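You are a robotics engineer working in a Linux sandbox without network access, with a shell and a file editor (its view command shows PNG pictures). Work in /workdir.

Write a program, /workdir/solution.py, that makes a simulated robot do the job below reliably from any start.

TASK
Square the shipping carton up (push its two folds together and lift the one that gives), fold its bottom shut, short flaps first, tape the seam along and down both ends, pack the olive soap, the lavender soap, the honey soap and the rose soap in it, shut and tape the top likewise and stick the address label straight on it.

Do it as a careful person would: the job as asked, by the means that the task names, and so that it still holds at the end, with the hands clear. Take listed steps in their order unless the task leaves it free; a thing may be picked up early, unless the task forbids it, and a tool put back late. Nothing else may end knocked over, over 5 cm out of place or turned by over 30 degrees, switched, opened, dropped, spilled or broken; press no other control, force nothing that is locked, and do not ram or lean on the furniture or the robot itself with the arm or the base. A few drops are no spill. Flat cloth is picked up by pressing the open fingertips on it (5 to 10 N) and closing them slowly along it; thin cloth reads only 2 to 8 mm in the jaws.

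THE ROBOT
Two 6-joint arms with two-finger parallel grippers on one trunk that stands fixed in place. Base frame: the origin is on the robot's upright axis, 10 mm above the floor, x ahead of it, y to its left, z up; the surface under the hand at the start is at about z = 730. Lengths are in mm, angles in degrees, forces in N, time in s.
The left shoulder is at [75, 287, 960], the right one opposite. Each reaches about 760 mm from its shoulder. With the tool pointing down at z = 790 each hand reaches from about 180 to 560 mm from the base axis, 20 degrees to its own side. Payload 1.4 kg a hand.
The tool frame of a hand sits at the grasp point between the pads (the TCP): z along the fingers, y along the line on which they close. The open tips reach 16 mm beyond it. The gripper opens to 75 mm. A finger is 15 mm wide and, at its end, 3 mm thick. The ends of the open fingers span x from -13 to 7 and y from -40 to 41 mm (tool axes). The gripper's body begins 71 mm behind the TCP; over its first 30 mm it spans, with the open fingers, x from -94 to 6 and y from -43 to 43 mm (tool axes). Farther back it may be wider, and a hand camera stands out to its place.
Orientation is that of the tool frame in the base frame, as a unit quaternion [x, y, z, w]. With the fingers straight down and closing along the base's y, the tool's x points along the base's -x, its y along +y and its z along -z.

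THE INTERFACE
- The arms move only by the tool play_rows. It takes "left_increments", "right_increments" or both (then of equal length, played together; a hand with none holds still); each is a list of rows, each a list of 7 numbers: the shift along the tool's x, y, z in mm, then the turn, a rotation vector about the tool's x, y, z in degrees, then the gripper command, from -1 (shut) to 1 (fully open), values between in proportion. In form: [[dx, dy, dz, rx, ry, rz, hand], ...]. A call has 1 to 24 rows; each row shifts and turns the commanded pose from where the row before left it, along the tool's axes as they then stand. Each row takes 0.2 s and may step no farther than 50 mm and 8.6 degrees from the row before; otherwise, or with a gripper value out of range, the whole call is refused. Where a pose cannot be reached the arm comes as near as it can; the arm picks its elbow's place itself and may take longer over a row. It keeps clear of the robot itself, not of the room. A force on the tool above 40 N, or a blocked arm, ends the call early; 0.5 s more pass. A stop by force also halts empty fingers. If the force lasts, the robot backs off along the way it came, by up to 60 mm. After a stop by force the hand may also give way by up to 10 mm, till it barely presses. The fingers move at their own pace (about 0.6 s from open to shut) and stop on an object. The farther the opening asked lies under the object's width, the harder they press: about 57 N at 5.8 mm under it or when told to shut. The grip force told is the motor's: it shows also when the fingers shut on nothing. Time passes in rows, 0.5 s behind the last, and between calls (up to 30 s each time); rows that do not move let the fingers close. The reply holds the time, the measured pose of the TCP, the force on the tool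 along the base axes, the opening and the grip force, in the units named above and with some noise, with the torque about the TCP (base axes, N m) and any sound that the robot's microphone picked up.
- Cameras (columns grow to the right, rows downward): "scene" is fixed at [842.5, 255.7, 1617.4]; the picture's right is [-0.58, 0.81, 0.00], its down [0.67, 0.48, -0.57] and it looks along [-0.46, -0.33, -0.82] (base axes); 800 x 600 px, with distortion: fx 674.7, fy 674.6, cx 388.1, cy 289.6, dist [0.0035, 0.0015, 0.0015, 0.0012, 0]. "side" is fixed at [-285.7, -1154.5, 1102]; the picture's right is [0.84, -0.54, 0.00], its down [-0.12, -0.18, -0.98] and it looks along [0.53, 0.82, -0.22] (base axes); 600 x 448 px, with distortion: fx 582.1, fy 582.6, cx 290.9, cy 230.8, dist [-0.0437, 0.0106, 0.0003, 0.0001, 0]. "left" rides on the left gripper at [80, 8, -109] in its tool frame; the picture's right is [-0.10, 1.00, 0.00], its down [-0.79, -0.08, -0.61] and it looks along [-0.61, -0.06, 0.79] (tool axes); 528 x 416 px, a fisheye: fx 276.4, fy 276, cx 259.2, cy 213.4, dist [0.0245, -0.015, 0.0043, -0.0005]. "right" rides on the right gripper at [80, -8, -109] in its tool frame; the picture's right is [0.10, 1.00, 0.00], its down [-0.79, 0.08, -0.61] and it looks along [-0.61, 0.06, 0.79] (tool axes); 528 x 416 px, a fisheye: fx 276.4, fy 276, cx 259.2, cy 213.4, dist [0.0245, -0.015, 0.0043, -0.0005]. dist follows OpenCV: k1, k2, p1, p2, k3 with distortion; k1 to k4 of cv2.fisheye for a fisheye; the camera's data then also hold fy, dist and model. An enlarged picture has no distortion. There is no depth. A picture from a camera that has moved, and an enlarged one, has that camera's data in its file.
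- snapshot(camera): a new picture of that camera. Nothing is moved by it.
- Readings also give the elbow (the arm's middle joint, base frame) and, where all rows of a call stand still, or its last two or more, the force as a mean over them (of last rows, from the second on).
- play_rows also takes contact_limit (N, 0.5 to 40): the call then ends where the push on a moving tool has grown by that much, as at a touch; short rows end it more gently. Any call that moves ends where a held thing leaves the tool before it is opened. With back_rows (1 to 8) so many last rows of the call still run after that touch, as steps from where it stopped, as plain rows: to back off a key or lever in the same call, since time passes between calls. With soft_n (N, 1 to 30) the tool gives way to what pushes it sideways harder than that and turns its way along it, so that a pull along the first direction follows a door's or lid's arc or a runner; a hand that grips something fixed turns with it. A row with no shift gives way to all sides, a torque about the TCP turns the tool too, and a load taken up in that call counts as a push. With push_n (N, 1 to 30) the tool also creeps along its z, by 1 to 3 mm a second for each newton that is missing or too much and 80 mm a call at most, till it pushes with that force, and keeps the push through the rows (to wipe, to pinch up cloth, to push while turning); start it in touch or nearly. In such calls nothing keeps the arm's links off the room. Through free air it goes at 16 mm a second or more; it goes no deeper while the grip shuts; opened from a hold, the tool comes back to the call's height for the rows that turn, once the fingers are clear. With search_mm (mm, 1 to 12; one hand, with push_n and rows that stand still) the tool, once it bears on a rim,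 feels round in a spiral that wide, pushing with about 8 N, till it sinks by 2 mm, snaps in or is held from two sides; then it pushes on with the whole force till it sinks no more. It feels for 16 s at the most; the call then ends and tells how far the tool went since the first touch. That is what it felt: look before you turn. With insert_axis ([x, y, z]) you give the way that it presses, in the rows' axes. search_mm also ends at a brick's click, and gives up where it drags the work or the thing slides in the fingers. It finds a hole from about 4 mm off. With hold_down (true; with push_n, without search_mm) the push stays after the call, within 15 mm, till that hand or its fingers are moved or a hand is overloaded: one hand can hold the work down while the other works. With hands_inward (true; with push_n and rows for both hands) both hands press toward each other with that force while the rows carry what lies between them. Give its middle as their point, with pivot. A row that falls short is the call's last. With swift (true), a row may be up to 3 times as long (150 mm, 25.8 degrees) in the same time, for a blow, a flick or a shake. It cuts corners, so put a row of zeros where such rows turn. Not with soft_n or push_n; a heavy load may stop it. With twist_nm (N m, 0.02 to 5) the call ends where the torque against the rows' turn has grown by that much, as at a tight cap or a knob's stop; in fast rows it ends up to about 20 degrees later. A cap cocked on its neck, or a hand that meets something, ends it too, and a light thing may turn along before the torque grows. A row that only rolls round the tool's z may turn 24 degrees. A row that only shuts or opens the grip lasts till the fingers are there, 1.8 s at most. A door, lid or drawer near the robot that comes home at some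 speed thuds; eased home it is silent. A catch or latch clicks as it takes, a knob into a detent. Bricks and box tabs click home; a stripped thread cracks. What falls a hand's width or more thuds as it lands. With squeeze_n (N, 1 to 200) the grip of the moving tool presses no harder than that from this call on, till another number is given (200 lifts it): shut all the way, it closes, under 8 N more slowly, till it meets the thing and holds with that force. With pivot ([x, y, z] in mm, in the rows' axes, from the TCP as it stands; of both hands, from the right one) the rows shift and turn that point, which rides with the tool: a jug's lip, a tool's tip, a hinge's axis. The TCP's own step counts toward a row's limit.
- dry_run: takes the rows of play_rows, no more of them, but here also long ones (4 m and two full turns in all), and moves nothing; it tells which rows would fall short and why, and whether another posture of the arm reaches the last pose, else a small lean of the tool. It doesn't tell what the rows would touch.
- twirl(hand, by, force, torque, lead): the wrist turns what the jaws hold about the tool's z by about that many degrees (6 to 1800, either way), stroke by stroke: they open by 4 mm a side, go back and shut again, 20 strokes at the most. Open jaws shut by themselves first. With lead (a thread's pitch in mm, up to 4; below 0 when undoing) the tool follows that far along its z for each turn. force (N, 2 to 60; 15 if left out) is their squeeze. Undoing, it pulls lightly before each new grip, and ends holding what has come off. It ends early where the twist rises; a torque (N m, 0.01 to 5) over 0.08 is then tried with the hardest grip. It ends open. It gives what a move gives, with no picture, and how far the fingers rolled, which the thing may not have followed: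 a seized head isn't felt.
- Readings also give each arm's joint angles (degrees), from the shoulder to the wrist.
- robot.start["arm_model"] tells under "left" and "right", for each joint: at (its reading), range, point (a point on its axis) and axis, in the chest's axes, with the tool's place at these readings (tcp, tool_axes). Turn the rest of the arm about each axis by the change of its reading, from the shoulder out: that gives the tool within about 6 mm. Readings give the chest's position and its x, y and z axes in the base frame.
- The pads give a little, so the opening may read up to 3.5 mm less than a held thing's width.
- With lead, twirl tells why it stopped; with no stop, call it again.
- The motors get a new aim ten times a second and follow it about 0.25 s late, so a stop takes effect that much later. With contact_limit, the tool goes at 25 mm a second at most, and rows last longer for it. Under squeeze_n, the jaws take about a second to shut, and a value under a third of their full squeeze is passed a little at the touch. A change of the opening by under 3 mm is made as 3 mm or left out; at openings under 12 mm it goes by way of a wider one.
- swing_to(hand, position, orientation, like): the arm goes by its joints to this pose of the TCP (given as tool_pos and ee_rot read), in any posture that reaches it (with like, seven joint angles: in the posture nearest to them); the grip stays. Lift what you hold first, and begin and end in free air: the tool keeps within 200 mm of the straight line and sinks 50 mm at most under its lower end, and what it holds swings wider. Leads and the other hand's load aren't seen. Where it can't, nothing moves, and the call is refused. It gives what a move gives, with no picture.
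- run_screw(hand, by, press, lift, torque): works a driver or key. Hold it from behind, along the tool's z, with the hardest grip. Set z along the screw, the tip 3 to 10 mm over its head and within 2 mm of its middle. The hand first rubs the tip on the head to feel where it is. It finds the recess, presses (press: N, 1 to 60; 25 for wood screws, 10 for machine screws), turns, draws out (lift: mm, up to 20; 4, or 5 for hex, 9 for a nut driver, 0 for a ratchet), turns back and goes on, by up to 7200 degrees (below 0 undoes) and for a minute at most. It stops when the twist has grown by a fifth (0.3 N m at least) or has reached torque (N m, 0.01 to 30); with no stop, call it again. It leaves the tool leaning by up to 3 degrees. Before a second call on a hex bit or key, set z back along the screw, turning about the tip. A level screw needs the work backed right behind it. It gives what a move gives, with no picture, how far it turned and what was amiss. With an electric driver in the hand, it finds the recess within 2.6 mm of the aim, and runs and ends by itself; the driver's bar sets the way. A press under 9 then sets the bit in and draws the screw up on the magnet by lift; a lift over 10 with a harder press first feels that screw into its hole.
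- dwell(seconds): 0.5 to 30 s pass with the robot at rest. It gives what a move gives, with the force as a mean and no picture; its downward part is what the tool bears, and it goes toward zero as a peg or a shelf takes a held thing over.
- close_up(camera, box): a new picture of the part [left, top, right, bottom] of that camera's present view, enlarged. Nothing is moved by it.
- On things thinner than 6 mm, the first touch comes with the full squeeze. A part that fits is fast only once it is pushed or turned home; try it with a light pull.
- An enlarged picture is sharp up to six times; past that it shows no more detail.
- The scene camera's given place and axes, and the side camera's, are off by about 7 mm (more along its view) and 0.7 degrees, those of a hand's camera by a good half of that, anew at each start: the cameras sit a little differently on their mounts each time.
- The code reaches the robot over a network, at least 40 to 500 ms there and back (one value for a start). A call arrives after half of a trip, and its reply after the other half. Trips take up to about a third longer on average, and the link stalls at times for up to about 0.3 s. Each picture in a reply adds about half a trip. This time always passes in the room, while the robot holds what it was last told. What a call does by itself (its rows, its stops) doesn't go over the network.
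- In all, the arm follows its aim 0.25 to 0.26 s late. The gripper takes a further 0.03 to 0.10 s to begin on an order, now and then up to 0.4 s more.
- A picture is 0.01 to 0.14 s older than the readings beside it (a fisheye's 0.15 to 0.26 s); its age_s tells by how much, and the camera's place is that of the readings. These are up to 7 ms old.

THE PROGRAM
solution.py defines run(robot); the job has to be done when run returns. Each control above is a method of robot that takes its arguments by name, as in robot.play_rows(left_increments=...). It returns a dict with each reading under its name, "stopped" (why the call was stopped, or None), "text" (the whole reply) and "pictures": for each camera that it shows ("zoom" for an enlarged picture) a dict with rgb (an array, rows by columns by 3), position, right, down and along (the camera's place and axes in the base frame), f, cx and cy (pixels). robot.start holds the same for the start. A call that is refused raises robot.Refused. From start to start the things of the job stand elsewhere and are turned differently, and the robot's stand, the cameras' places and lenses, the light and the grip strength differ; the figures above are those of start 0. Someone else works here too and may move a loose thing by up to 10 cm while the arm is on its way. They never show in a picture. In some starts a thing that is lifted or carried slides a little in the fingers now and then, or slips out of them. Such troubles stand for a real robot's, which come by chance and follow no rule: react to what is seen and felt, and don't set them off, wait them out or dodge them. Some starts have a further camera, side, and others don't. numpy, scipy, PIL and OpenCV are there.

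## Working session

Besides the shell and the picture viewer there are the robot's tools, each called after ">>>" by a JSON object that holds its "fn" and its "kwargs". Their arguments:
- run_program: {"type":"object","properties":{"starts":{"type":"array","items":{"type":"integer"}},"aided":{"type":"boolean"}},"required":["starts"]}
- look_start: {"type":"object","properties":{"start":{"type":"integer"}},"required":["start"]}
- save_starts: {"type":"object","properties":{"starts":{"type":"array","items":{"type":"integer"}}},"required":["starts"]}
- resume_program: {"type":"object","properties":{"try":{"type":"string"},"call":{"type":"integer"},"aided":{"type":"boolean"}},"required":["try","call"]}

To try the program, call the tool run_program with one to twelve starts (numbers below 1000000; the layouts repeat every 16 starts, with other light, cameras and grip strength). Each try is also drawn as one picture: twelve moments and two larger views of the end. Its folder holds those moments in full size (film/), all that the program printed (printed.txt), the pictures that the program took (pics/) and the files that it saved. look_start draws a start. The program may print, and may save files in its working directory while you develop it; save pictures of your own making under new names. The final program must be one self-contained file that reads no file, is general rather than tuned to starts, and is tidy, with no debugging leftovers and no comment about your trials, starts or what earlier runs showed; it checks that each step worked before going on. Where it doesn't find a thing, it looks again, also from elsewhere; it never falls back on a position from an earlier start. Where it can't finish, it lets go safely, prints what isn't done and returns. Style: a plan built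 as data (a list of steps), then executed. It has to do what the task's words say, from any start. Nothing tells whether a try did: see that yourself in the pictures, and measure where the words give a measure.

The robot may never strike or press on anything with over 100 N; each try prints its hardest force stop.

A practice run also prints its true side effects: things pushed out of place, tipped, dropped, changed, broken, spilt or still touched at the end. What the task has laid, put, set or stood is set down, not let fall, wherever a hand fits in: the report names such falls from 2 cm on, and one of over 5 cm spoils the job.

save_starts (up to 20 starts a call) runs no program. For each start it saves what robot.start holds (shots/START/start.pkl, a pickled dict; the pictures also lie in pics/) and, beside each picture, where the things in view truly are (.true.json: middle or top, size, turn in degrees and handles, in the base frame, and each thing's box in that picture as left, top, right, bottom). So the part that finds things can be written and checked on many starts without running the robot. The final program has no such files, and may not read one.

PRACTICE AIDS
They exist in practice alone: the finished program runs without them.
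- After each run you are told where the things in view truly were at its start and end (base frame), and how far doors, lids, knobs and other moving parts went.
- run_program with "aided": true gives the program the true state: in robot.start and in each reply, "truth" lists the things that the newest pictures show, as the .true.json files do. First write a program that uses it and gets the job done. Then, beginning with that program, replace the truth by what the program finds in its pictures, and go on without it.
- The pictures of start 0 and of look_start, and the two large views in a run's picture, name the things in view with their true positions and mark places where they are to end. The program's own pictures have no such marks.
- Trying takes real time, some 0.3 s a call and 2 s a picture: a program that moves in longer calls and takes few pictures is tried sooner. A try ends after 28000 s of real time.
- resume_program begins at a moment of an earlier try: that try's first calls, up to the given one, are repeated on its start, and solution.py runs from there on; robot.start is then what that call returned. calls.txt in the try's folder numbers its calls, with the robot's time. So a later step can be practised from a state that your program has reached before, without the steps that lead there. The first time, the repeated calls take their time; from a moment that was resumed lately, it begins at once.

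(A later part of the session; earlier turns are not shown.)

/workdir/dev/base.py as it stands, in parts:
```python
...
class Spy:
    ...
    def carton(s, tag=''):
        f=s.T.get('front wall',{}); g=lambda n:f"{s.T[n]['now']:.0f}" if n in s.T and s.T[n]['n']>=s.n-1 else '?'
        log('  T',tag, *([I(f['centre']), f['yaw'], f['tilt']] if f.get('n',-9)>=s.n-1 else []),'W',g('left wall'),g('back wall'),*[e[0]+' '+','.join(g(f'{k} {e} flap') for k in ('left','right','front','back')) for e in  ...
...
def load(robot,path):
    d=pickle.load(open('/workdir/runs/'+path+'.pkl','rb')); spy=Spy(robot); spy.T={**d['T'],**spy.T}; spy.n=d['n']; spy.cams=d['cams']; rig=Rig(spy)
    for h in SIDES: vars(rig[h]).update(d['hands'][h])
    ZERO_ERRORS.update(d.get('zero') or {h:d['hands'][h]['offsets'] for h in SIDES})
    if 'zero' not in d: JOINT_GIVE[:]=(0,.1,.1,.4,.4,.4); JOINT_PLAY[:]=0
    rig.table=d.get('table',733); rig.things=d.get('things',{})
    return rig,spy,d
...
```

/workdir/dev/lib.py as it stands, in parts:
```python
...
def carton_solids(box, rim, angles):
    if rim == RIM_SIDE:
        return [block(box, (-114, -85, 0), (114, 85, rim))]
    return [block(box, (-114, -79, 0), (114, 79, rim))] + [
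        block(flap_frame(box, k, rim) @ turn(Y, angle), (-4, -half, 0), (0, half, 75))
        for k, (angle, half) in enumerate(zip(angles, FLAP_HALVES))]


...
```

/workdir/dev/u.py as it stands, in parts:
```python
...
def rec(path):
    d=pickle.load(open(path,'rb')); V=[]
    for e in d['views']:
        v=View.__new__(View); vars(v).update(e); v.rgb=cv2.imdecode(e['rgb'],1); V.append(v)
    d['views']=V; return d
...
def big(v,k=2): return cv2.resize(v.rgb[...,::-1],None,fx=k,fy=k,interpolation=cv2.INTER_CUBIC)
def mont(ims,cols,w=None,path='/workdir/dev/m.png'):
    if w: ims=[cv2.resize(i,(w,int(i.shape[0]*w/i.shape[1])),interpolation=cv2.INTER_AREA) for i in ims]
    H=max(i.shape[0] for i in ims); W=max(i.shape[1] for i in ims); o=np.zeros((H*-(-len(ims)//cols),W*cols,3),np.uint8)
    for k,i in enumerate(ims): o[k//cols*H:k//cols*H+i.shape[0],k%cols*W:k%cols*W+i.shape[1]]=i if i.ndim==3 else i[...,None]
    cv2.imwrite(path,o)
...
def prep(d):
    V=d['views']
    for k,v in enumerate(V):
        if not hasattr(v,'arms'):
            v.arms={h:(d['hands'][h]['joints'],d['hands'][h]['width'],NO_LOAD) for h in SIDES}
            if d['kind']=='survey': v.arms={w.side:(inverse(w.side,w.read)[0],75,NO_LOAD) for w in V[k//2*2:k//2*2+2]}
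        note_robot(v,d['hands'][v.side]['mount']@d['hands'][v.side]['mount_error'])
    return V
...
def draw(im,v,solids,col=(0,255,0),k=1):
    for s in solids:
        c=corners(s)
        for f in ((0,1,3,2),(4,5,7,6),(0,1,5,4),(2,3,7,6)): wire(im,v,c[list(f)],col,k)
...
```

```bash
cd /workdir && cat > dev/t6.py <<'E'
import sys; sys.path.insert(0,'/workdir/dev')
from u import *
fs=sorted(glob.glob('/workdir/runs/051_start11/rec*carton.pkl'))[-5:]+sorted(glob.glob('/workdir/runs/051_start10/rec_020*carton.pkl'))[:1]
ims=[]
for f in fs:
    d=rec(f); V=prep(d); st=d['state']; v=V[-1]
    im=big(v,1.5); draw(im,v,carton_solids(d['got'][0],st['rim'],d['got'][1]),k=1.5); ims.append(im[:480,90:700])
    if f is fs[1]:
        for n,t in d['T'].items(): print(n,t)
mont(ims,3)
E
python3 dev/t6.py | cut -c1-330 | head -20
```

```text
front wall {'name': 'shipping carton', 'centre': [361.0, -202.0, 853.0], 'size': [220.0, 91.0, 4.0], 'yaw': -53.0, 'tilt': 90, 'foot_top_z': [807.0, 898.0], 'n': 176}
olive soap {'name': 'olive soap', 'centre': [391.0, 306.0, 748.0], 'size': [88.0, 53.0, 33.0], 'yaw': 170.0, 'tilt': 0, 'foot_top_z': [731.0, 764.0], 'n': 176}
inside {'name': 'shipping carton inside', 'top': [423.0, -156.0, 892.0], 'size': [208.0, 138.0], 'yaw': -53.0, 'n': 176}
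lavender soap {'name': 'lavender soap', 'centre': [389.0, 200.0, 748.0], 'size': [88.0, 53.0, 33.0], 'yaw': -176.0, 'tilt': 0, 'foot_top_z': [731.0, 764.0], 'n': 176}
honey soap {'name': 'honey soap', 'centre': [569.0, 176.0, 748.0], 'size': [88.0, 53.0, 33.0], 'yaw': 146.0, 'tilt': 0, 'foot_top_z': [731.0, 764.0], 'n': 176}
rose soap {'name': 'rose soap', 'centre': [340.0, 56.0, 748.0], 'size': [88.0, 53.0, 33.0], 'yaw': -107.0, 'tilt': 0, 'foot_top_z': [731.0, 764.0], 'n': 176}
address label {'name': 'address label', 'centre': [612.0, 9.0, 806.0], 'size': [60.0, 90.0, 0.0], 'yaw': -130.0, 'tilt': 0, 'foot_top_z': [806.0, 807.0], 'n': 176}
left bottom flap {'name': 'shipping carton left bottom flap', 'centre': [368.0, -87.0, 933.0], 'handles': [[390.0, -79.0, 963.0]], 'moves': 'turns', 'axis': [0.95, 0.32, 0.0], 'pivot': [368.0, -87.0, 895.0], 'now': 0.0, 'shut_open': [90.0, 0.0], 'n': 176}
left wall {'name': 'shipping carton left wall', 'centre': [368.0, -87.0, 853.0], 'moves': 'turns', 'axis': [0.0, 0.0, 1.0], 'pivot': [439.0, -64.0, 853.0], 'now': 72.0, 'shut_open': [90.0, 0.0], 'n': 176}
front bottom flap {'name': 'shipping carton front bottom flap', 'centre': [362.0, -201.0, 937.0], 'handles': [[341.0, -172.0, 966.0]], 'moves': 'turns', 'axis': [-0.6, 0.8, 0.0], 'pivot': [361.0, -202.0, 899.0], 'now': 1.1, 'shut_open': [90.0, 0.0], 'n': 176}
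left top flap {'name': 'shipping carton left top flap', 'centre': [368.0, -87.0, 773.0], 'handles': [[368.0, -88.0, 743.0]], 'moves': 'turns', 'axis': [-0.95, -0.32, 0.0], 'pivot': [368.0, -87.0, 811.0], 'now': 1.4, 'shut_open': [90.0, 0.0], 'n': 176}
front top flap {'name': 'shipping carton front top flap', 'centre': [362.0, -201.0, 769.0], 'handles': [[362.0, -201.0, 739.0]], 'moves': 'turns', 'axis': [0.6, -0.8, 0.0], 'pivot': [361.0, -202.0, 807.0], 'now': 1.3, 'shut_open': [90.0, 0.0], 'n': 176}
back bottom flap {'name': 'shipping carton back bottom flap', 'centre': [506.0, -151.0, 937.0], 'handles': [[528.0, -180.0, 966.0]], 'moves': 'turns', 'axis': [0.6, -0.8, 0.0], 'pivot': [506.0, -151.0, 899.0], 'now': -0.1, 'shut_open': [90.0, 0.0], 'n': 176}
back wall {'name': 'shipping carton back wall', 'centre': [506.0, -151.0, 853.0], 'moves': 'turns', 'axis': [0.0, 0.0, 1.0], 'pivot': [570.0, -241.0, 853.0], 'now': 108.0, 'shut_open': [90.0, 0.0], 'n': 176}
right bottom flap {'name': 'shipping carton right bottom flap', 'centre': [500.0, -267.0, 933.0], 'handles': [[477.0, -274.0, 963.0]], 'moves': 'turns', 'axis': [-0.95, -0.32, 0.0], 'pivot': [500.0, -267.0, 895.0], 'now': -0.0, 'shut_open': [90.0, 0.0], 'n': 176}
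right wall {'name': 'shipping carton right wall', 'centre': [500.0, -267.0, 853.0], 'moves': 'turns', 'axis': [0.0, 0.0, 1.0], 'pivot': [428.0, -289.0, 853.0], 'now': 72.0, 'shut_open': [90.0, 0.0], 'n': 176}
```

View /workdir/dev/m.png

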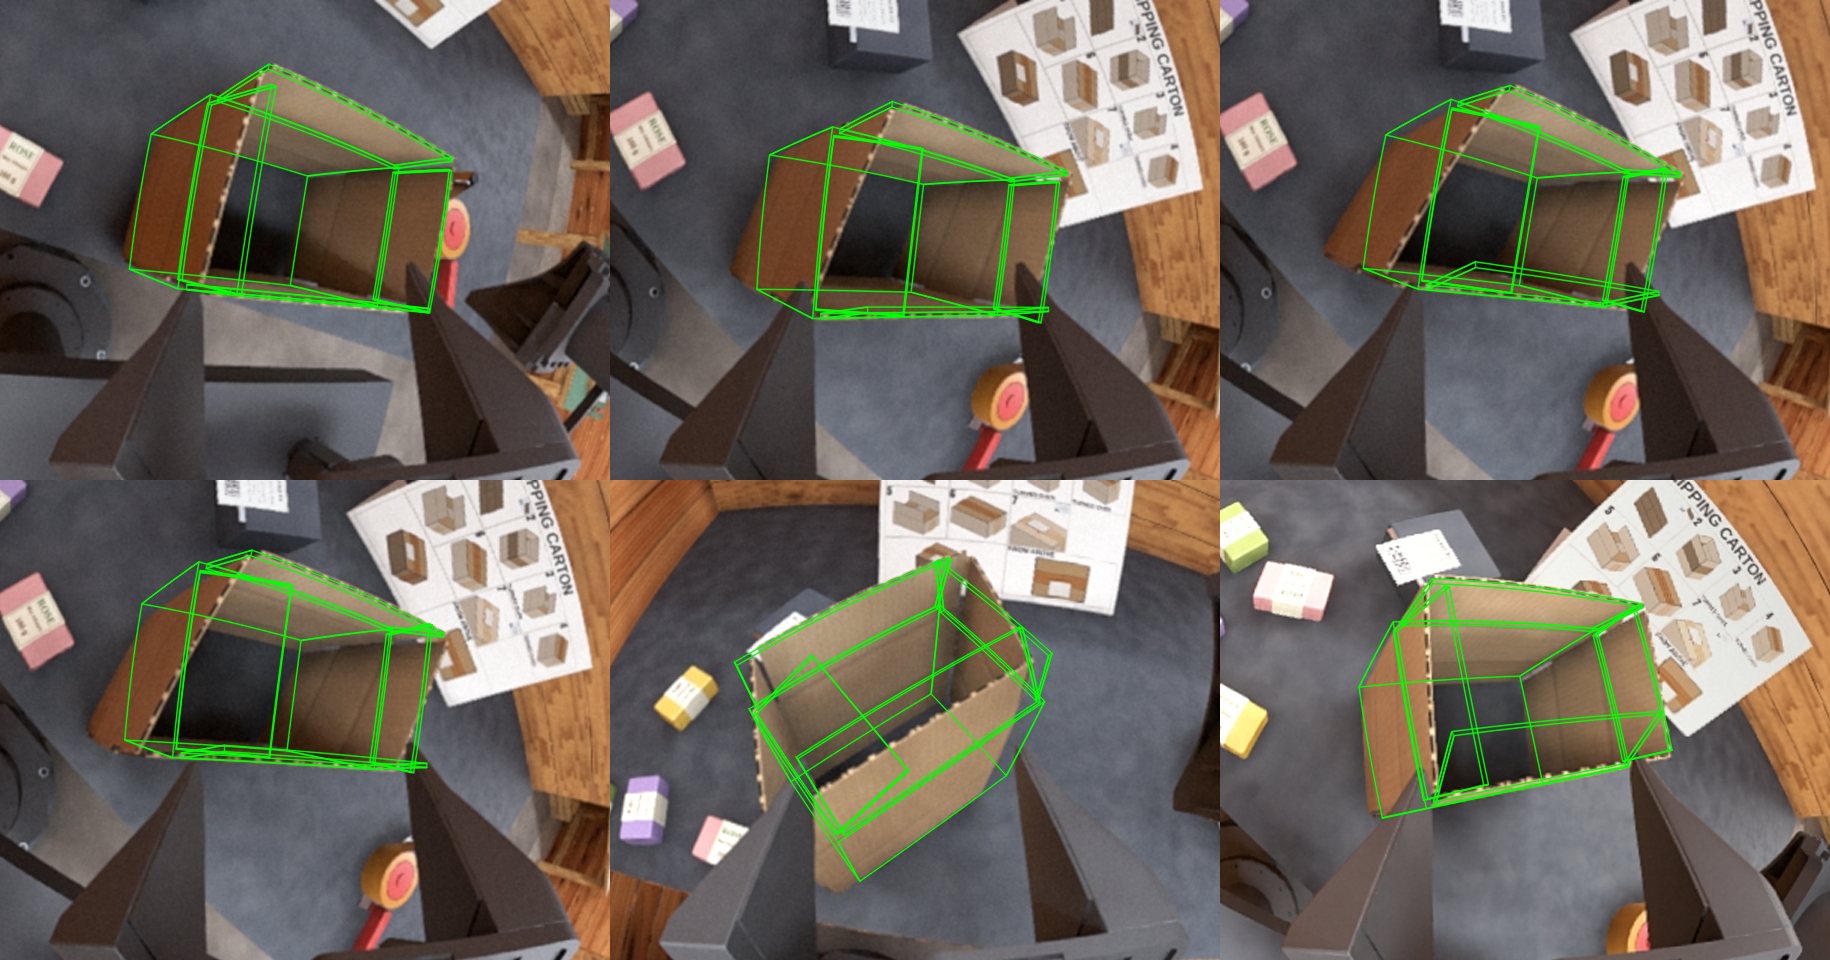

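```bash
cd /workdir && cat > dev/t7.py <<'E'
import sys; sys.path.insert(0,'/workdir/dev')
from u import *
for r in sys.argv[1:]:
    o=[]
    for f in sorted(glob.glob(f'/workdir/runs/{r}/rec*carton.pkl')):
        d=pickle.load(open(f,'rb')); T=d['T']
        o.append(f"{f[-15:-11]}:{[T[n]['now'] for n in ('left wall','right wall') if n in T][:1]}")
    print(r,*o)
E
python3 dev/t7.py 051_start10 051_start11 048_start7 048_start10 048_start15 048_start11; grep -n "" runs/051_start11/calls.txt | sed -n '128,180p' | cut -c1-90 | awk '{printf "%s | ", $0}' | cut -c1-3000; cat src/eb_square.py
```

```text
051_start10 0098:[2.0] 0112:[2.0] 0137:[39.8] 0154:[30.3] 0171:[84.6] 0187:[83.1] 0203:[83.3] 0207:[83.3] 0220:[87.4] 0233:[87.5] 0250:[89.1] 0262:[88.7] 0317:[88.6] 0376:[88.6]
051_start11 0088:[2.0] 0101:[2.0] 0126:[38.8] 0144:[85.2] 0160:[83.5] 0176:[72.0] 0191:[66.8] 0206:[67.5] 0209:[67.5]
048_start7 0080:[2.0] 0108:[39.0] 0126:[85.9] 0142:[83.8] 0145:[83.8] 0162:[85.8]
048_start10 0097:[2.0] 0112:[2.0] 0125:[2.0] 0152:[40.0] 0170:[81.4] 0186:[67.0]
048_start15
048_start11 0080:[2.0] 0094:[2.0] 0107:[2.0] 0134:[37.7] 0152:[85.2]
128:128 222.3 s play_rows | 129:129 223.8 s play_rows | 130:130 229.5 s play_rows | 131:131 233.0 s play_rows | 132:132 234.9 s play_rows | 133:133 235.9 s play_rows | 134:134 238.8 s play_rows | 135:135 242.1 s play_rows | 136:136 244.7 s dwell | 137:137 244.9 s close_up | 138:138 247.9 s play_rows | 139:139 249.8 s play_rows | 140:140 251.5 s play_rows | 141:141 253.8 s play_rows | 142:142 255.3 s play_rows | 143:143 256.4 s dwell | 144:144 256.6 s snapshot | 145:145 258.0 s dwell | 146:146 258.8 s play_rows | 147:147 260.1 s play_rows | 148:148 262.4 s play_rows | 149:149 265.1 s play_rows | 150:150 266.4 s play_rows | 151:151 267.5 s play_rows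 | 152:152 268.4 s play_rows | 153:153 268.5 s close_up | 154:154 272.1 s play_rows | 155:155 273.4 s play_rows | 156:156 274.4 s play_rows | 157:157 277.7 s play_rows | 158:158 279.0 s play_rows | 159:159 280.2 s dwell | 160:160 280.3 s snapshot | 161:161 282.0 s dwell | 162:162 282.9 s play_rows | 163:163 284.1 s play_rows | 164:164 287.2 s play_rows | 165:165 288.7 s play_rows | 166:166 290.1 s play_rows | 167:167 292.0 s play_rows | 168:168 292.2 s close_up | 169:169 293.4 s play_rows | 170:170 294.2 s play_rows | 171:171 295.9 s play_rows | 172:172 297.1 s play_rows | 173:173 300.2 s play_rows | 174:174 301.6 s play_rows | 175:175 302.8 s dwell | 176:176 302.9 s snapshot | 177:177 304.4 s play_rows | 178:178 305.7 s play_rows | 179:179 309.2 s play_rows | 180:180 310.6 s play_rows | 


# ---------------------------------------------------------------- squaring the carton up

FLAT_BODY = lattice((-111, -121, 0), (261, 121, 10))
TUBE_BODY = lattice((-114, -121, 0), (114, 121, 158))
BOX_BODY = lattice((-114, -79, 0), (114, 79, 170))
ON_TOP = fingertips(Z, 25)
LIFT = ((2, 2), (10, 2), (10, 10), (16, 12), (8, 20), (4, 35), (2, 50), (2, 70), (2, 90), (2, 97))  # push, wall's angle
STANDING = range(30, 91, 10)


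def leaning(out, tilt, across, stops):
    """Ways along some points of a fingertip that closes across a fold, the hand leaning away from the carton."""
    return np.array([[touching(vec(*p), rotv(X * pitch) @ axes(-out * sn(tilt) - Z * cs(tilt), way * out), (0, way * across, 16))
                      for p in stops] for pitch in (0, -8, 8) for way in (1, -1)])


HOLD_WAYS = leaning(-X, 28, 3, [(-124, 0, 60), (-124, 0, 14), (-124, 0, 0), (-118, 0, 1)])
LIFT_WAYS = leaning(X, 20, 39, [(270, 0, 60), (270, 0, 14), (270, 0, 0), (267, 0, 9)]
                    + [(102 + 150 * cs(a), 0, 4 + 150 * sn(a)) for _, a in LIFT] + [(165, 0, 150), (230, 0, 150)])
BEND_WAYS = leaning(X, 30, -3, [(114 + 150 * cs(a), 0, 150 * sn(a) - 18) for a in (30, 45, 60, 75)]
                    + [(110 + 128 * cs(a) + 4 * sn(a), 0, 4 + 128 * sn(a) - 4 * cs(a)) for a in (90, 105, 120, 138)])
PIN_WAYS = np.concatenate([np.array([shift(x, -125, 39), shift(x, -107, 14), shift(x, -107, 4)]) @ fingertips(Z, 9)[:, None]
                           for x in (-35, 0, 25)])
LEANING_DISLIKE = np.repeat([0, 3, 3], 2)


def tipped(angle, back):
    """The lying carton on its way up onto its far end, drawn back so that it comes to stand short of where it lay."""
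    return shift(0, -(200 + back) * step(angle, 20, 90), 0) @ turn(X, -angle, (0, 121, 0))


def stand_ways():
    """Ways to hook the upper bottom flap, pinch it and bring it up; where each leaves the carton; how much it is disliked."""
    stops = [(0, 65, 0, 36), (0, 65, 12, -12), (10, 65, 20, -12), (13, 65, 13, -12), (17, 65, 5, -12), (20, 65, 0, -12)]
    stops += [(a, 90 - a, 0, -12) for a in STANDING] + [(90, 0, 0, 36)]  # carton's angle, hand's tilt, the edge in its axes
    for pitch, way, place, back in product(range(-45, 46, 9), (1, -1), (0, -25, 25), (0, 35, 70)):
        path = np.array([touching(apply(tipped(a, back), (place, -121, 156)),
                                  axes(Y * sn(tilt) - Z * cs(tilt), way * Y) @ rotv(Y * pitch), (-8, -way * across, deep))
                         for a, tilt, across, deep in stops])
        if (distance(apply(path[-2], PALM[:, :3]), tube_solids(tipped(90, back), 90)) - PALM[:, 3]).min() > 10:
            yield path, shift(0, -back, 0), abs(pitch) / 7 + abs(place) / 8 + back / 35


STAND_WAYS, STAND_ENDS, STAND_DISLIKE = map(np.array, zip(*stand_ways()))


def stand_way(job, lying, without=()):
    overhang = -job.scene.inland(carried(lying @ STAND_ENDS, BOX_BODY)).min(1)
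    side, k = job.either_hand(lying @ STAND_WAYS[:, (0, 1, 5, 9, 12, 13)], "the bottom flap", 45,
                              STAND_DISLIKE + 30 * step(overhang, -10, 40), without)
    return side, lying @ STAND_WAYS[k], lying @ STAND_ENDS[k]


def dragged(start, end, share):
    """The flat carton on its way from one pose to another, turning about its middle."""
    return blend(start @ shift(75), end @ shift(75), share) @ shift(-75)


def drag_way(rig, side, start, end, places):
    """The easiest way for a fingertip that presses on the flat carton while it goes from one pose to another."""
    presses = np.concatenate([shift(x, y, 8 + min(5, (x + 110) / 30)) @ ON_TOP[::5] for x, y in product(places, (0, -35, 35))])
    stops = [shift(0, 0, 45) @ start] + [dragged(start, end, s) for s in np.linspace(0, 1, 5)] + [shift(0, 0, 45) @ end]
    return Room(rig.table, rig.solids("carton")).choose(side, stops @ presses[:, None], "the flat carton", judged=(1, 3, 5),
                                                        dislike=30 * presses[:, 2, 2] - np.abs(presses[:, 0, 3] - 75) / 40)


def drag_ways(rig, start, site):
    """Both hands' ways as far toward the site as they can go; else one hand's, which brings the carton nearer to the other."""
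    for share in (1.06, 0.6, 0.3):
        with suppress(Trouble):
            return {side: drag_way(rig, side, start, dragged(start, site, share), places)
                    for side, places in zip(SIDES, ((-60, -10), (210, 160)))}
    side = min(SIDES, key=lambda side: from_base(side, start @ shift(75)))
    nearer = pose(70 * unit((400, -50, rig.table) - apply(start, (75, 0, 0)))) @ start
    return {side: drag_way(rig, side, start, nearer, (75,))}


def drag_flat(job):
    """Slide the flat carton, under the fingertips, to where it is to be squared up."""
    rig, site = job.rig, job.sites["square"]
    for allowed in np.linspace(1, 1.6, 7):
        gap, angle = apart(job.lying, site)
        if job.shear > 20 or gap < 15 * allowed and angle < 5 * allowed:
            return
        paths = drag_ways(rig, job.lying, site)
        job.approach({side: path[0] for side, path in paths.items()}, 0)
        rig.move({side: path[1] for side, path in paths.items()}, speed=50)
        for part in (1, slice(2, -1)):
            rig.move({side: path[part] for side, path in paths.items()}, speed=60, spin=20,
                     push={side: (-6 * Z, TIP) for side in paths})
        rig.ease_off(*paths)
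        rig.move({side: path[-1] for side, path in paths.items()})
        side, path = paths.popitem()
        job.note_tube(path[-2] @ inv(path[1]) @ job.lying, 2)
        job.see_carton()
    raise Trouble("the flat carton does not follow the fingers")


def open_tube(job):
    """Push the two folds together and lift the one that gives."""
    rig, lying = job.rig, job.lying
    if job.shear > 25:
        return
    room, along = Room(rig.table, rig.solids("carton")), lying[:3, 0]
    hold = room.choose("left", lying @ HOLD_WAYS, "the fold", dislike=LEANING_DISLIKE)
    lift = room.choose("right", lying @ LIFT_WAYS, "the fold", 75, dislike=LEANING_DISLIKE)
    job.approach({"left": hold[0], "right": lift[0]}, {"left": 0, "right": 75})
    rig.move({"left": hold[1], "right": lift[1]}, speed=80)
    hold = shift(0, 0, rig.feel_table("left", hold[2])) @ hold
    rig.move({"left": hold[3]}, speed=20)
    lift = shift(0, 0, rig.feel_table("right", lift[2]) + (0, 1.5, -1.5)[job.attempt % 3]) @ lift
    rig.move({"right": lift[3]}, speed=20)

    def press(T, force):
        rig.move({"left": hold[3], "right": T}, speed=50,
                 push={"left": (0.7 * force * along - 6 * Z, TIP), "right": (-force * along, TIP)})

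    for T, (force, _) in zip(lift[4:], LIFT):
        press(T, force)
    rig.move({"left": hold[3], "right": lift[-2:]}, speed=60)
    rig.move({"left": hold[1::-1]})
    job.note_tube(lying, 48)
    job.see_carton(["left"])
    check(job.shear > 25, "the fold has not given")


def pin_way(rig, lying, bend, without=()):
    swept = [solid for shear in (45, 90, 135) for solid in tube_solids(lying, shear)[1:]]
    return Room(rig.table, rig.solids("carton", *without) + swept, sweep("right", bend)).choose(
        "left", lying @ PIN_WAYS, "the lower flap", dislike=15 * PIN_WAYS[:, 0, 2, 2], judged=(0, 2))


def overbend(job):
    """Lean the walls well past upright, the carton pinned by a flap, so that they spring back square."""
    rig, lying = job.rig, job.lying
    if job.shear > 80:
        return
    bend = Room(rig.table, rig.solids("carton")).choose("right", lying @ BEND_WAYS, "the wall")
    bend = bend[int(np.clip((job.shear - 30) // 15, 0, 3)):]
    pin = pin_way(rig, lying, bend)
    job.approach({"left": pin[0], "right": pose(25 * lying[:3, 0]) @ bend[0]}, 0)
    rig.move({"left": pin[1:]}, speed=50)
    rig.move({"left": pin[2]}, push={"left": (-9 * Z, TIP)})
    rig.move({"right": bend[:-4]}, speed=70)
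    forces = [lying[:3, :3] @ vec(-sn(a), 0, cs(a)) * 3 for a in (90, 105, 120, 138)]
    rig.move({"right": bend[-4:]}, speed=70, push={"right": (forces, TIP)})
    rig.rest(2.0)
    DEV(job, 'bent', SIDES)
    rig.move({"right": [*bend[-2:-5:-1], shift(0, 0, 60) @ bend[-5]]}, speed=100)
    rig.move({"left": pin[::-1]}, speed=100)
    job.note_tube(lying, 85)
    job.free("right")
    job.see_carton(["left"])
    check(job.shear > 76, "the carton does not stay square")


def stand_up(job):
    """Stand the squared carton on its top flaps."""
    rig = job.rig
    if job.box is not None:
        return
    side, path, box = stand_way(job, job.lying)
    job.approach({side: path[0]}, 45)
    rig.move({side: path[1:3]}, speed=60)
    for T, opening in zip(path[3:], (30, 15, 0)):
        rig[side].opening = opening
        rig.move({side: T}, speed=60, squeeze_n=200)
    DEV(job, 'pinched', [side])
    check(rig[side].width > 1, "the flap is not in the fingers")
    rig.move({side: path[6:-1]}, speed=100)
    rig.grip({side: 30})
    rig.move({side: path[-1]})
    job.box, job.rim = box, RIM_BOTTOM_UP
    job.see_carton([side])
```

```bash
cd /workdir && cat dev/ed.py && grep -n "^def \|^class " src/a_kin.py && grep -n "carton_solids\|flap_frame\|wall_solids\|CREASES\|\.shear" src/*.py | grep -v "^src/de_carton\|^src/f_flaps\|^src/eb_\|^src/e_job" ; sed -n '/^def inv/,/^def apart/p' src/a_kin.py | head -40; sed -n '/^def lean/,$p' src/a_kin.py
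```

```text
def sub(f,a,b):
    f='/workdir/'+f; s=open(f).read(); assert s.count(a)==1,(f,a,s.count(a)); open(f,'w').write(s.replace(a,b))
def fn(f,name,new):
    """replace a top-level def/class or a method (name like 'Job.see') by new text"""
    import ast
    f='/workdir/'+f; s=open(f).read(); L=s.split('\n'); body=ast.parse(s).body
    for part in name.split('.'): node=[n for n in body if getattr(n,'name',0)==part][0]; body=node.body
    a=min([node.lineno]+[d.lineno for d in node.decorator_list])-1; b=node.end_lineno
    if not new:
        while a and not L[a-1]: a-=1
    L[a:b]=new.strip('\n').split('\n') if new else []; open(f,'w').write('\n'.join(L))
17:def vec(*a):
21:def unit(v):
26:def rotv(v):
31:def logr(R):
35:def pose(p=(0, 0, 0), R=None):
43:def shift(x=0.0, y=0.0, z=0.0):
47:def turn(axis, angle, about=(0, 0, 0)):
52:def inv(T):
56:def apply(T, p):
60:def axes(z, y):
67:def blend(A, B, s):
72:def apart(A, B):
77:def wrap(a, period=360.0):
81:def heading(v):
85:def sn(angle):
89:def cs(angle):
93:def level(angle):
97:def down(yaw=0.0):
104:def touching(p, R, own=TIP):
117:def from_base(side, poses):
121:def joints_read(side, reading):
127:def joints_told(side, q):
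132:def hinge(axis, angles):
139:def chain(side, q):
152:def forward(side, q):
156:def inverse(side, T):
183:def sag(side, q):
197:def lean(side, T, loads):
src/i_soap.py:116:    sides = wall_solids(box, RIM_UPRIGHT) + carton_solids(box, RIM_UPRIGHT, (-4, -4, -4, -4))[1:]
def inv(T):
    return pose(-T[:3, :3].T @ T[:3, 3], T[:3, :3].T)


def apply(T, p):
    return np.asarray(p, float) @ T[:3, :3].T + T[:3, 3]


def axes(z, y):
    """Tool axes with the fingers along z that close as nearly as can be along y."""
    z = unit(z)
    x = unit(np.cross(y, z))
    return np.column_stack([x, np.cross(z, x), z])


def blend(A, B, s):
    R = A[:3, :3] @ rotv(s * logr(A[:3, :3].T @ B[:3, :3]))
    return pose(A[:3, 3] + s * (B[:3, 3] - A[:3, 3]), R)


def apart(A, B):
def inverse(side, T):
    """Joint angles for one or many tool poses, and how far they stay inside their ranges (negative: out of reach)."""
    R = T[..., :3, :3]
    w = T[..., :3, 3] - R @ LINKS[5] - ARM_BASE[side]
    q1 = np.degrees(np.arctan2(w[..., 1], w[..., 0]))
    R = hinge(Z, -q1) @ R
    q5 = np.degrees(np.arcsin(np.clip(R[..., 1, 2], -1, 1)))
    pitch = (np.arctan2(R[..., 0, 2], R[..., 2, 2]) + 0.5) % (2 * np.pi) - 0.5
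    r = np.hypot(w[..., 0], w[..., 1]) - 20 - 74 * np.sin(pitch)
    h = w[..., 2] - 74 * np.cos(pitch)
    d, a, b = np.hypot(r, h), 264.0, math.hypot(245, 60)
    bend = np.arccos(np.clip((d * d - a * a - b * b) / (2 * a * b), -1, 1))
    q2 = np.degrees(np.arctan2(r, h) - np.arctan2(b * np.sin(bend), a + b * np.cos(bend)))
    q3 = np.degrees(bend + math.atan2(60, 245))
    pitch = np.degrees(pitch)
    R = hinge(X, q5) @ hinge(Y, -pitch) @ R
    q = np.stack([q1, q2, q3, pitch - q2 - q3, q5, np.degrees(np.arctan2(R[..., 1, 0], R[..., 0, 0]))], axis=-1)
    read = q - ZERO_ERRORS[side]
    return q, np.minimum(np.minimum(read - JOINT_LOW, JOINT_HIGH - read).min(-1), (a + b - d - 8) / 2)
def lean(side, T, loads):
    """The pose to ask for so that the soft joints leave the tool at T, exerting forces at points of its own."""
    q = inverse(side, T)[0]
    frames = chain(side, q)[:6]
    turning = np.einsum("jab,jb->ja", frames[:, :3, :3], JOINT_AXES)
    torque = sum(np.cross(turning, apply(T, at) - frames[:, :3, 3]) @ force for force, at in loads) / 1000
    q = q + np.degrees(torque / JOINT_STIFFNESS)
    q[4] = np.clip(q[4], -89, 89)
    return forward(side, q)
```

```bash
cd /workdir && cat src/h_turn.py src/i_soap.py src/j_label.py src/z_plan.py
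```

```text
# ---------------------------------------------------------------- turning the carton over

END_TIPS = {side: pose(114 * out) @ fingertips(out, 8) for side, out in zip(SIDES, (-X, X))}
ROLLS = ((158, 171, (0, -35, 102), 75), (171, 158, (0, 8, 104), 165))  # width, height, the fingertips' axle, drawn back by
ROLL_ROOM = lattice((-114, -160, 0), (114, 175, 170))


def clasp_ways(rig, stops, without=()):
    """Ways for two fingertips that take the carton by its ends and lead the line between them through some poses."""
    room, paths = Room(rig.table, rig.solids("carton", *without)), {}
    for side, out in zip(SIDES, (-X, X)):
        way = np.array([stops[0] @ pose(24 * out), *stops, stops[-1] @ pose(24 * out)])
        paths[side] = room.choose(side, way @ END_TIPS[side][:, None], "the carton's end",
                                  dislike=25 * END_TIPS[side][:, :3, 2] @ out, judged=[1, *range(0, len(way), 2)])
    return paths


def clasp(job, stops):
    rig, paths = job.rig, clasp_ways(job.rig, stops)
    along = np.array([stops[0], *stops, stops[-1]])[:, :3, 0]
    job.approach({side: path[0] for side, path in paths.items()}, 0)
    for part, force, speed in ((1, 0, 40), (1, 9, 20), (slice(2, -1), 9, 70), (-2, 0, 40), (-1, 0, 80)):
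        rig.move({side: path[part] for side, path in paths.items()}, speed=speed, spin=30,
                 push={"left": (force * along[part], TIP), "right": (-force * along[part], TIP)})
        if speed == 70: DEV(job, 'clasp', SIDES, stops[-1][:3, 3], 550)


def shove_stops(box, target):
    return [blend(box, target, s) @ shift(0, -45, 104) for s in (0, 0.5, 1)]


def roll_stops(box, width, height, axle, back):
    """The axle's way as the carton is drawn back and rolled onto its far side, and where the carton then lies."""
    edge, start = vec(0, width / 2, 0), box @ shift(0, -back, 0)
    stops = [start @ pose(apply(turn(X, -a, edge), axle) + a / 15 * Z, rotv(X * (25 - min(a, 50)))) for a in range(0, 91, 10)]
    return [box @ pose(axle, rotv(X * 25))] + stops, start @ shift(0, (width + height) / 2, 0)


def shove_box(job):
    """Slide the carton to where there is room to roll it."""
    target = job.sites["turn"]
    for allowed in (1, 1.5, 2):
        gap, angle = apart(job.box, target)
        if gap < 12 * allowed and angle < 4 * allowed:
            return
        clasp(job, shove_stops(job.box, target))
        job.box = target
        job.see_carton()
    raise Trouble("the carton does not follow the hands")


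def roll_box(job, k):
    """Roll the carton a quarter turn away from the robot."""
    stops, end = roll_stops(job.box, *ROLLS[k])
    clasp(job, stops)
    job.rim = (RIM_SIDE, RIM_UPRIGHT)[k]
    job.note_box(end, (0, 0, 0, 0))
    job.see_carton()


# ---------------------------------------------------------------- the soaps

SOAPS = tuple(SOAP_HUES)
SOAP_OUTLINE = np.array([(x, y, 16) for x in (-44, 0, 44) for y in (-26.5, 0, 26.5)])
SOAP_BALLS = np.array([(x, y, 16, 17) for x in (-30, 0, 30) for y in (-12, 12)])
BERTHS = [shift(0, 0, z) @ turn(Z, way) @ shift(54, 0, 0) for z in (8, 41) for way in (0, 180)]  # two piles of two
HALF_TURNS = np.array([HERE, turn(Z, 180)])
CANTS = vec(0, -8, 8, -15, 15)
PITCHES = (0, -15, -30, -45, 15)


def soap_grasp(pitch, along=0, height=25):
    return pose((along, 0, height), rotv(Y * -pitch) @ axes(-Z, -Y))


PACK_GRASP = soap_grasp(19, -13, 28)


def canted(grasp, cants=CANTS):
    return np.array([turn(X, cant, (0, 0, 20)) @ grasp for cant in cants])


def grasp_marks(room, side, soaps, grasp):
    """A grasp from either end and with the jaws level or a little canted, and a mark for each at each of some soaps."""
    grasps = (HALF_TURNS[:, None] @ canted(grasp)).reshape(-1, 4, 4)
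    low = (np.reshape(soaps, (-1, 1, 4, 4)) @ grasps).reshape(-1, 4, 4)
    marks = room.ease(side, np.stack([shift(0, 0, 60) @ low, low], 1), 68).reshape(-1, len(grasps))
    return grasps, np.where(marks < 2, -99, marks - np.tile(np.abs(CANTS), 2) / 2)


def take_soap(job, side, name, grasp, level_grasp):
    rig, hand = job.rig, job.rig[side]
    job.free(OTHER[side])
    job.hover(side, name, grasp, 68)
    rig.move({side: job.scene[name] @ grasp}, speed=80)
    rig.grip({side: 0}, squeeze=35)
    check(48 < hand.width < 57, f"the {name} soap is not in the fingers")
    job.scene.forget(name)
    hand.take(name, inv(level_grasp), 1.6, (0, 0, 16), SOAP_BALLS)
    rig.move({side: shift(0, 0, 50) @ hand.goal}, speed=100)


def leave_soap(job, side, low, above):
    rig, hand = job.rig, job.rig[side]
    rig.travel(side, shift(0, 0, above) @ low)
    check(hand.width > 45, f"the {hand.holds} soap has slipped from the fingers")
    rig.move({side: shift(0, 0, 20) @ low}, speed=110)
    rig.move({side: low}, speed=40)
    DEV(job, 'leave', (), low[:3, 3], 400)
    hand.release()
    rig.grip({side: 62})
    rig.move({side: shift(0, 0, above) @ low}, speed=120)


def free_spots(job, name, zones=()):
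    """Places within the left hand's reach where a soap has room, outside some zones; the nearest come first."""
    rig = job.rig
    middles = grid(np.arange(200, 660, 20), np.arange(-450, 560, 20), rig.table).reshape(-1, 3)
    spots = np.array([pose(p, R) for R in (rotv(Z * yaw) for yaw in range(-90, 90, 20)) for p in middles])
    spots = spots[from_base("left", spots) < 620]
    outlines = carried(spots, SOAP_OUTLINE)
    spots = spots[(distance(outlines, rig.solids(name)).min(1) > 25) & (distance(outlines, zones).min(1) > 12)
                  & (job.scene.inland(outlines).min(1) > 25)]
    return spots[np.argsort(np.linalg.norm((spots - job.scene[name])[:, :2, 3], axis=1))[:900]]


def within_reach(job, side, name):
    room = Room(job.rig.table, job.rig.solids(name))
    return any(grasp_marks(room, side, job.scene[name], soap_grasp(pitch))[1].max() > -50 for pitch in PITCHES)


def shift_soap(job, name, spots, worth):
    """Put a soap down at the best of some places that a hand can bring it to."""
    rig, best = job.rig, (-np.inf, None)
    room = Room(rig.table, rig.solids(name))
    for side, pitch in product(SIDES, PITCHES):
        grasps, first = grasp_marks(room, side, job.scene[name], soap_grasp(pitch))
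        order = np.argsort(-worth)
        order = order[inverse(side, spots[order, None] @ grasps[::len(CANTS)])[1].max(1) > 8][:80]
        if first.max() < -50 or not len(order):
            continue
        marks = grasp_marks(room, side, spots[order], soap_grasp(pitch))[1]
        marks = np.where(marks < -50, -np.inf, marks + first.max() + worth[order, None] - abs(pitch) / 15)
        if marks.max() > best[0]:
            k, way = np.unravel_index(marks.argmax(), marks.shape)
            best = (marks.max(), side, pitch, grasps[first.argmax()], grasps[way], spots[order[k]])
    check(best[1], f"no hand can move the {name} soap")
    _, side, pitch, take, put, spot = best
    log('  shift', name, side[0], '->', I(spot[:2, 3]), pitch)
    take_soap(job, side, name, take, soap_grasp(pitch))
    leave_soap(job, side, shift(0, 0, 1.5) @ spot @ put, 50)
    job.scene.note(name, spot)


def left_marks(job, name, spots, grasp):
    return grasp_marks(Room(job.rig.table, job.rig.solids(name)), "left", spots, grasp)[1].max(1, initial=-99)


def fetch_soap(job, name, grasp):
    """Lay a soap where the left hand can take it with some grasp."""
    spots = free_spots(job, name)
    marks = left_marks(job, name, spots, grasp)
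    shift_soap(job, name, spots[marks > 8], (marks - np.linspace(0, 5, len(spots)))[marks > 8])


PACKINGS = np.array(list(product((19, 14, 24), range(-20, 21, 4), range(-12, 13, 4))))  # pitch, cant, off the middle
PACK_POSES = np.array([[shift(0, y, 1.5 + 22 * abs(sn(cant))) @ berth @ canted(soap_grasp(pitch, -13, 28), [cant])[0]
                        for pitch, cant, y in PACKINGS] for berth in BERTHS])


def berth_pose(rig, box, k, least=-8):
    """The grasp with which a soap is set down in the carton, and the tool's pose then."""
    low = box @ PACK_POSES[k]
    sides = wall_solids(box, RIM_UPRIGHT) + carton_solids(box, RIM_UPRIGHT, (-4, -4, -4, -4))[1:]
    marks = Room(rig.table, rig.solids("carton", *SOAPS) + sides).ease("left", np.stack([shift(0, 0, 130) @ low, low], 1), 62)
    best = (marks - np.abs(PACKINGS - (19, 0, 0)) @ (0.1, 0.5, 0.33)).argmax()
    if least < 0: log('  berth', I(PACKINGS[best]), round(marks[best]))
    check(marks[best] > least, "no hand has a clear way to the carton's floor")
    return soap_grasp(PACKINGS[best, 0], -13, 28), low[best]


def pack(job, count):
    """Pack the next soap: the first on the list, unless that one could not be taken."""
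    rig, scene = job.rig, job.scene
    if len(job.packed) >= count:
        return
    left = [name for name in SOAPS if name not in job.packed]
    name = left[max(0, job.attempt - 1) % len(left)]
    job.see(name)
    room = Room(rig.table, rig.solids(name))
    grasp, low = berth_pose(rig, job.box, len(job.packed))
    if grasp_marks(room, "left", scene[name], grasp)[1].max() < 3:
        fetch_soap(job, name, grasp)
    grasps, marks = grasp_marks(room, "left", scene[name], grasp)
    check(marks.max() > -50, f"no hand can take the {name} soap")
    take_soap(job, "left", name, grasps[marks.argmax()], grasp)
    leave_soap(job, "left", low, rig.table + 220 - low[2, 3])
    job.packed.append(name)
    job.see_carton(["left"])


# ---------------------------------------------------------------- the label

LABEL_TIP = vec(-28, 0, 0)  # where the fingertips hold it, from its middle


def label_grasp(skew, way, dip):
    """The tool on the label's free end, one finger above and one below it."""
    return touching(LABEL_TIP, rotv(Z * skew) @ axes(X * cs(dip) - Z * sn(dip), way * Z))


def stick_label(job):
    pass


# ---------------------------------------------------------------- the plan

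def shutting(end):
    return [(f"fold the first short {end} flap", fold_short, 0), (f"fold the second short {end} flap", fold_short, 2),
            (f"fold the long {end} flaps", fold_long), (f"tape the {end}", tape)]


PLAN = [
    ("find the things", look_round),
    ("choose where to work", choose_sites),
    ("move the soaps out of the way", make_room),
    ("look at the flat carton", Job.see_carton),
    ("slide the flat carton within reach", drag_flat),
    ("open the carton", open_tube),
    ("square the carton", overbend),
    ("stand the carton bottom up", stand_up),
    ("bring the carton before the hands", tow_box, "work"),
    *shutting("bottom"),
    ("bring the carton to where it is turned over", shove_box),
    ("roll the carton onto its side", roll_box, 0),
    ("roll the carton onto its bottom", roll_box, 1),
    ("bring the carton near the soaps", tow_box, "pack"),
    *[(f"pack soap {count} of 4", pack, count) for count in (1, 2, 3, 4)],
    ("bring the carton back before the hands", tow_box, "work"),
    *shutting("top"),
    ("put the tape gun back", return_gun),
    ("stick the label on", stick_label),
]
```

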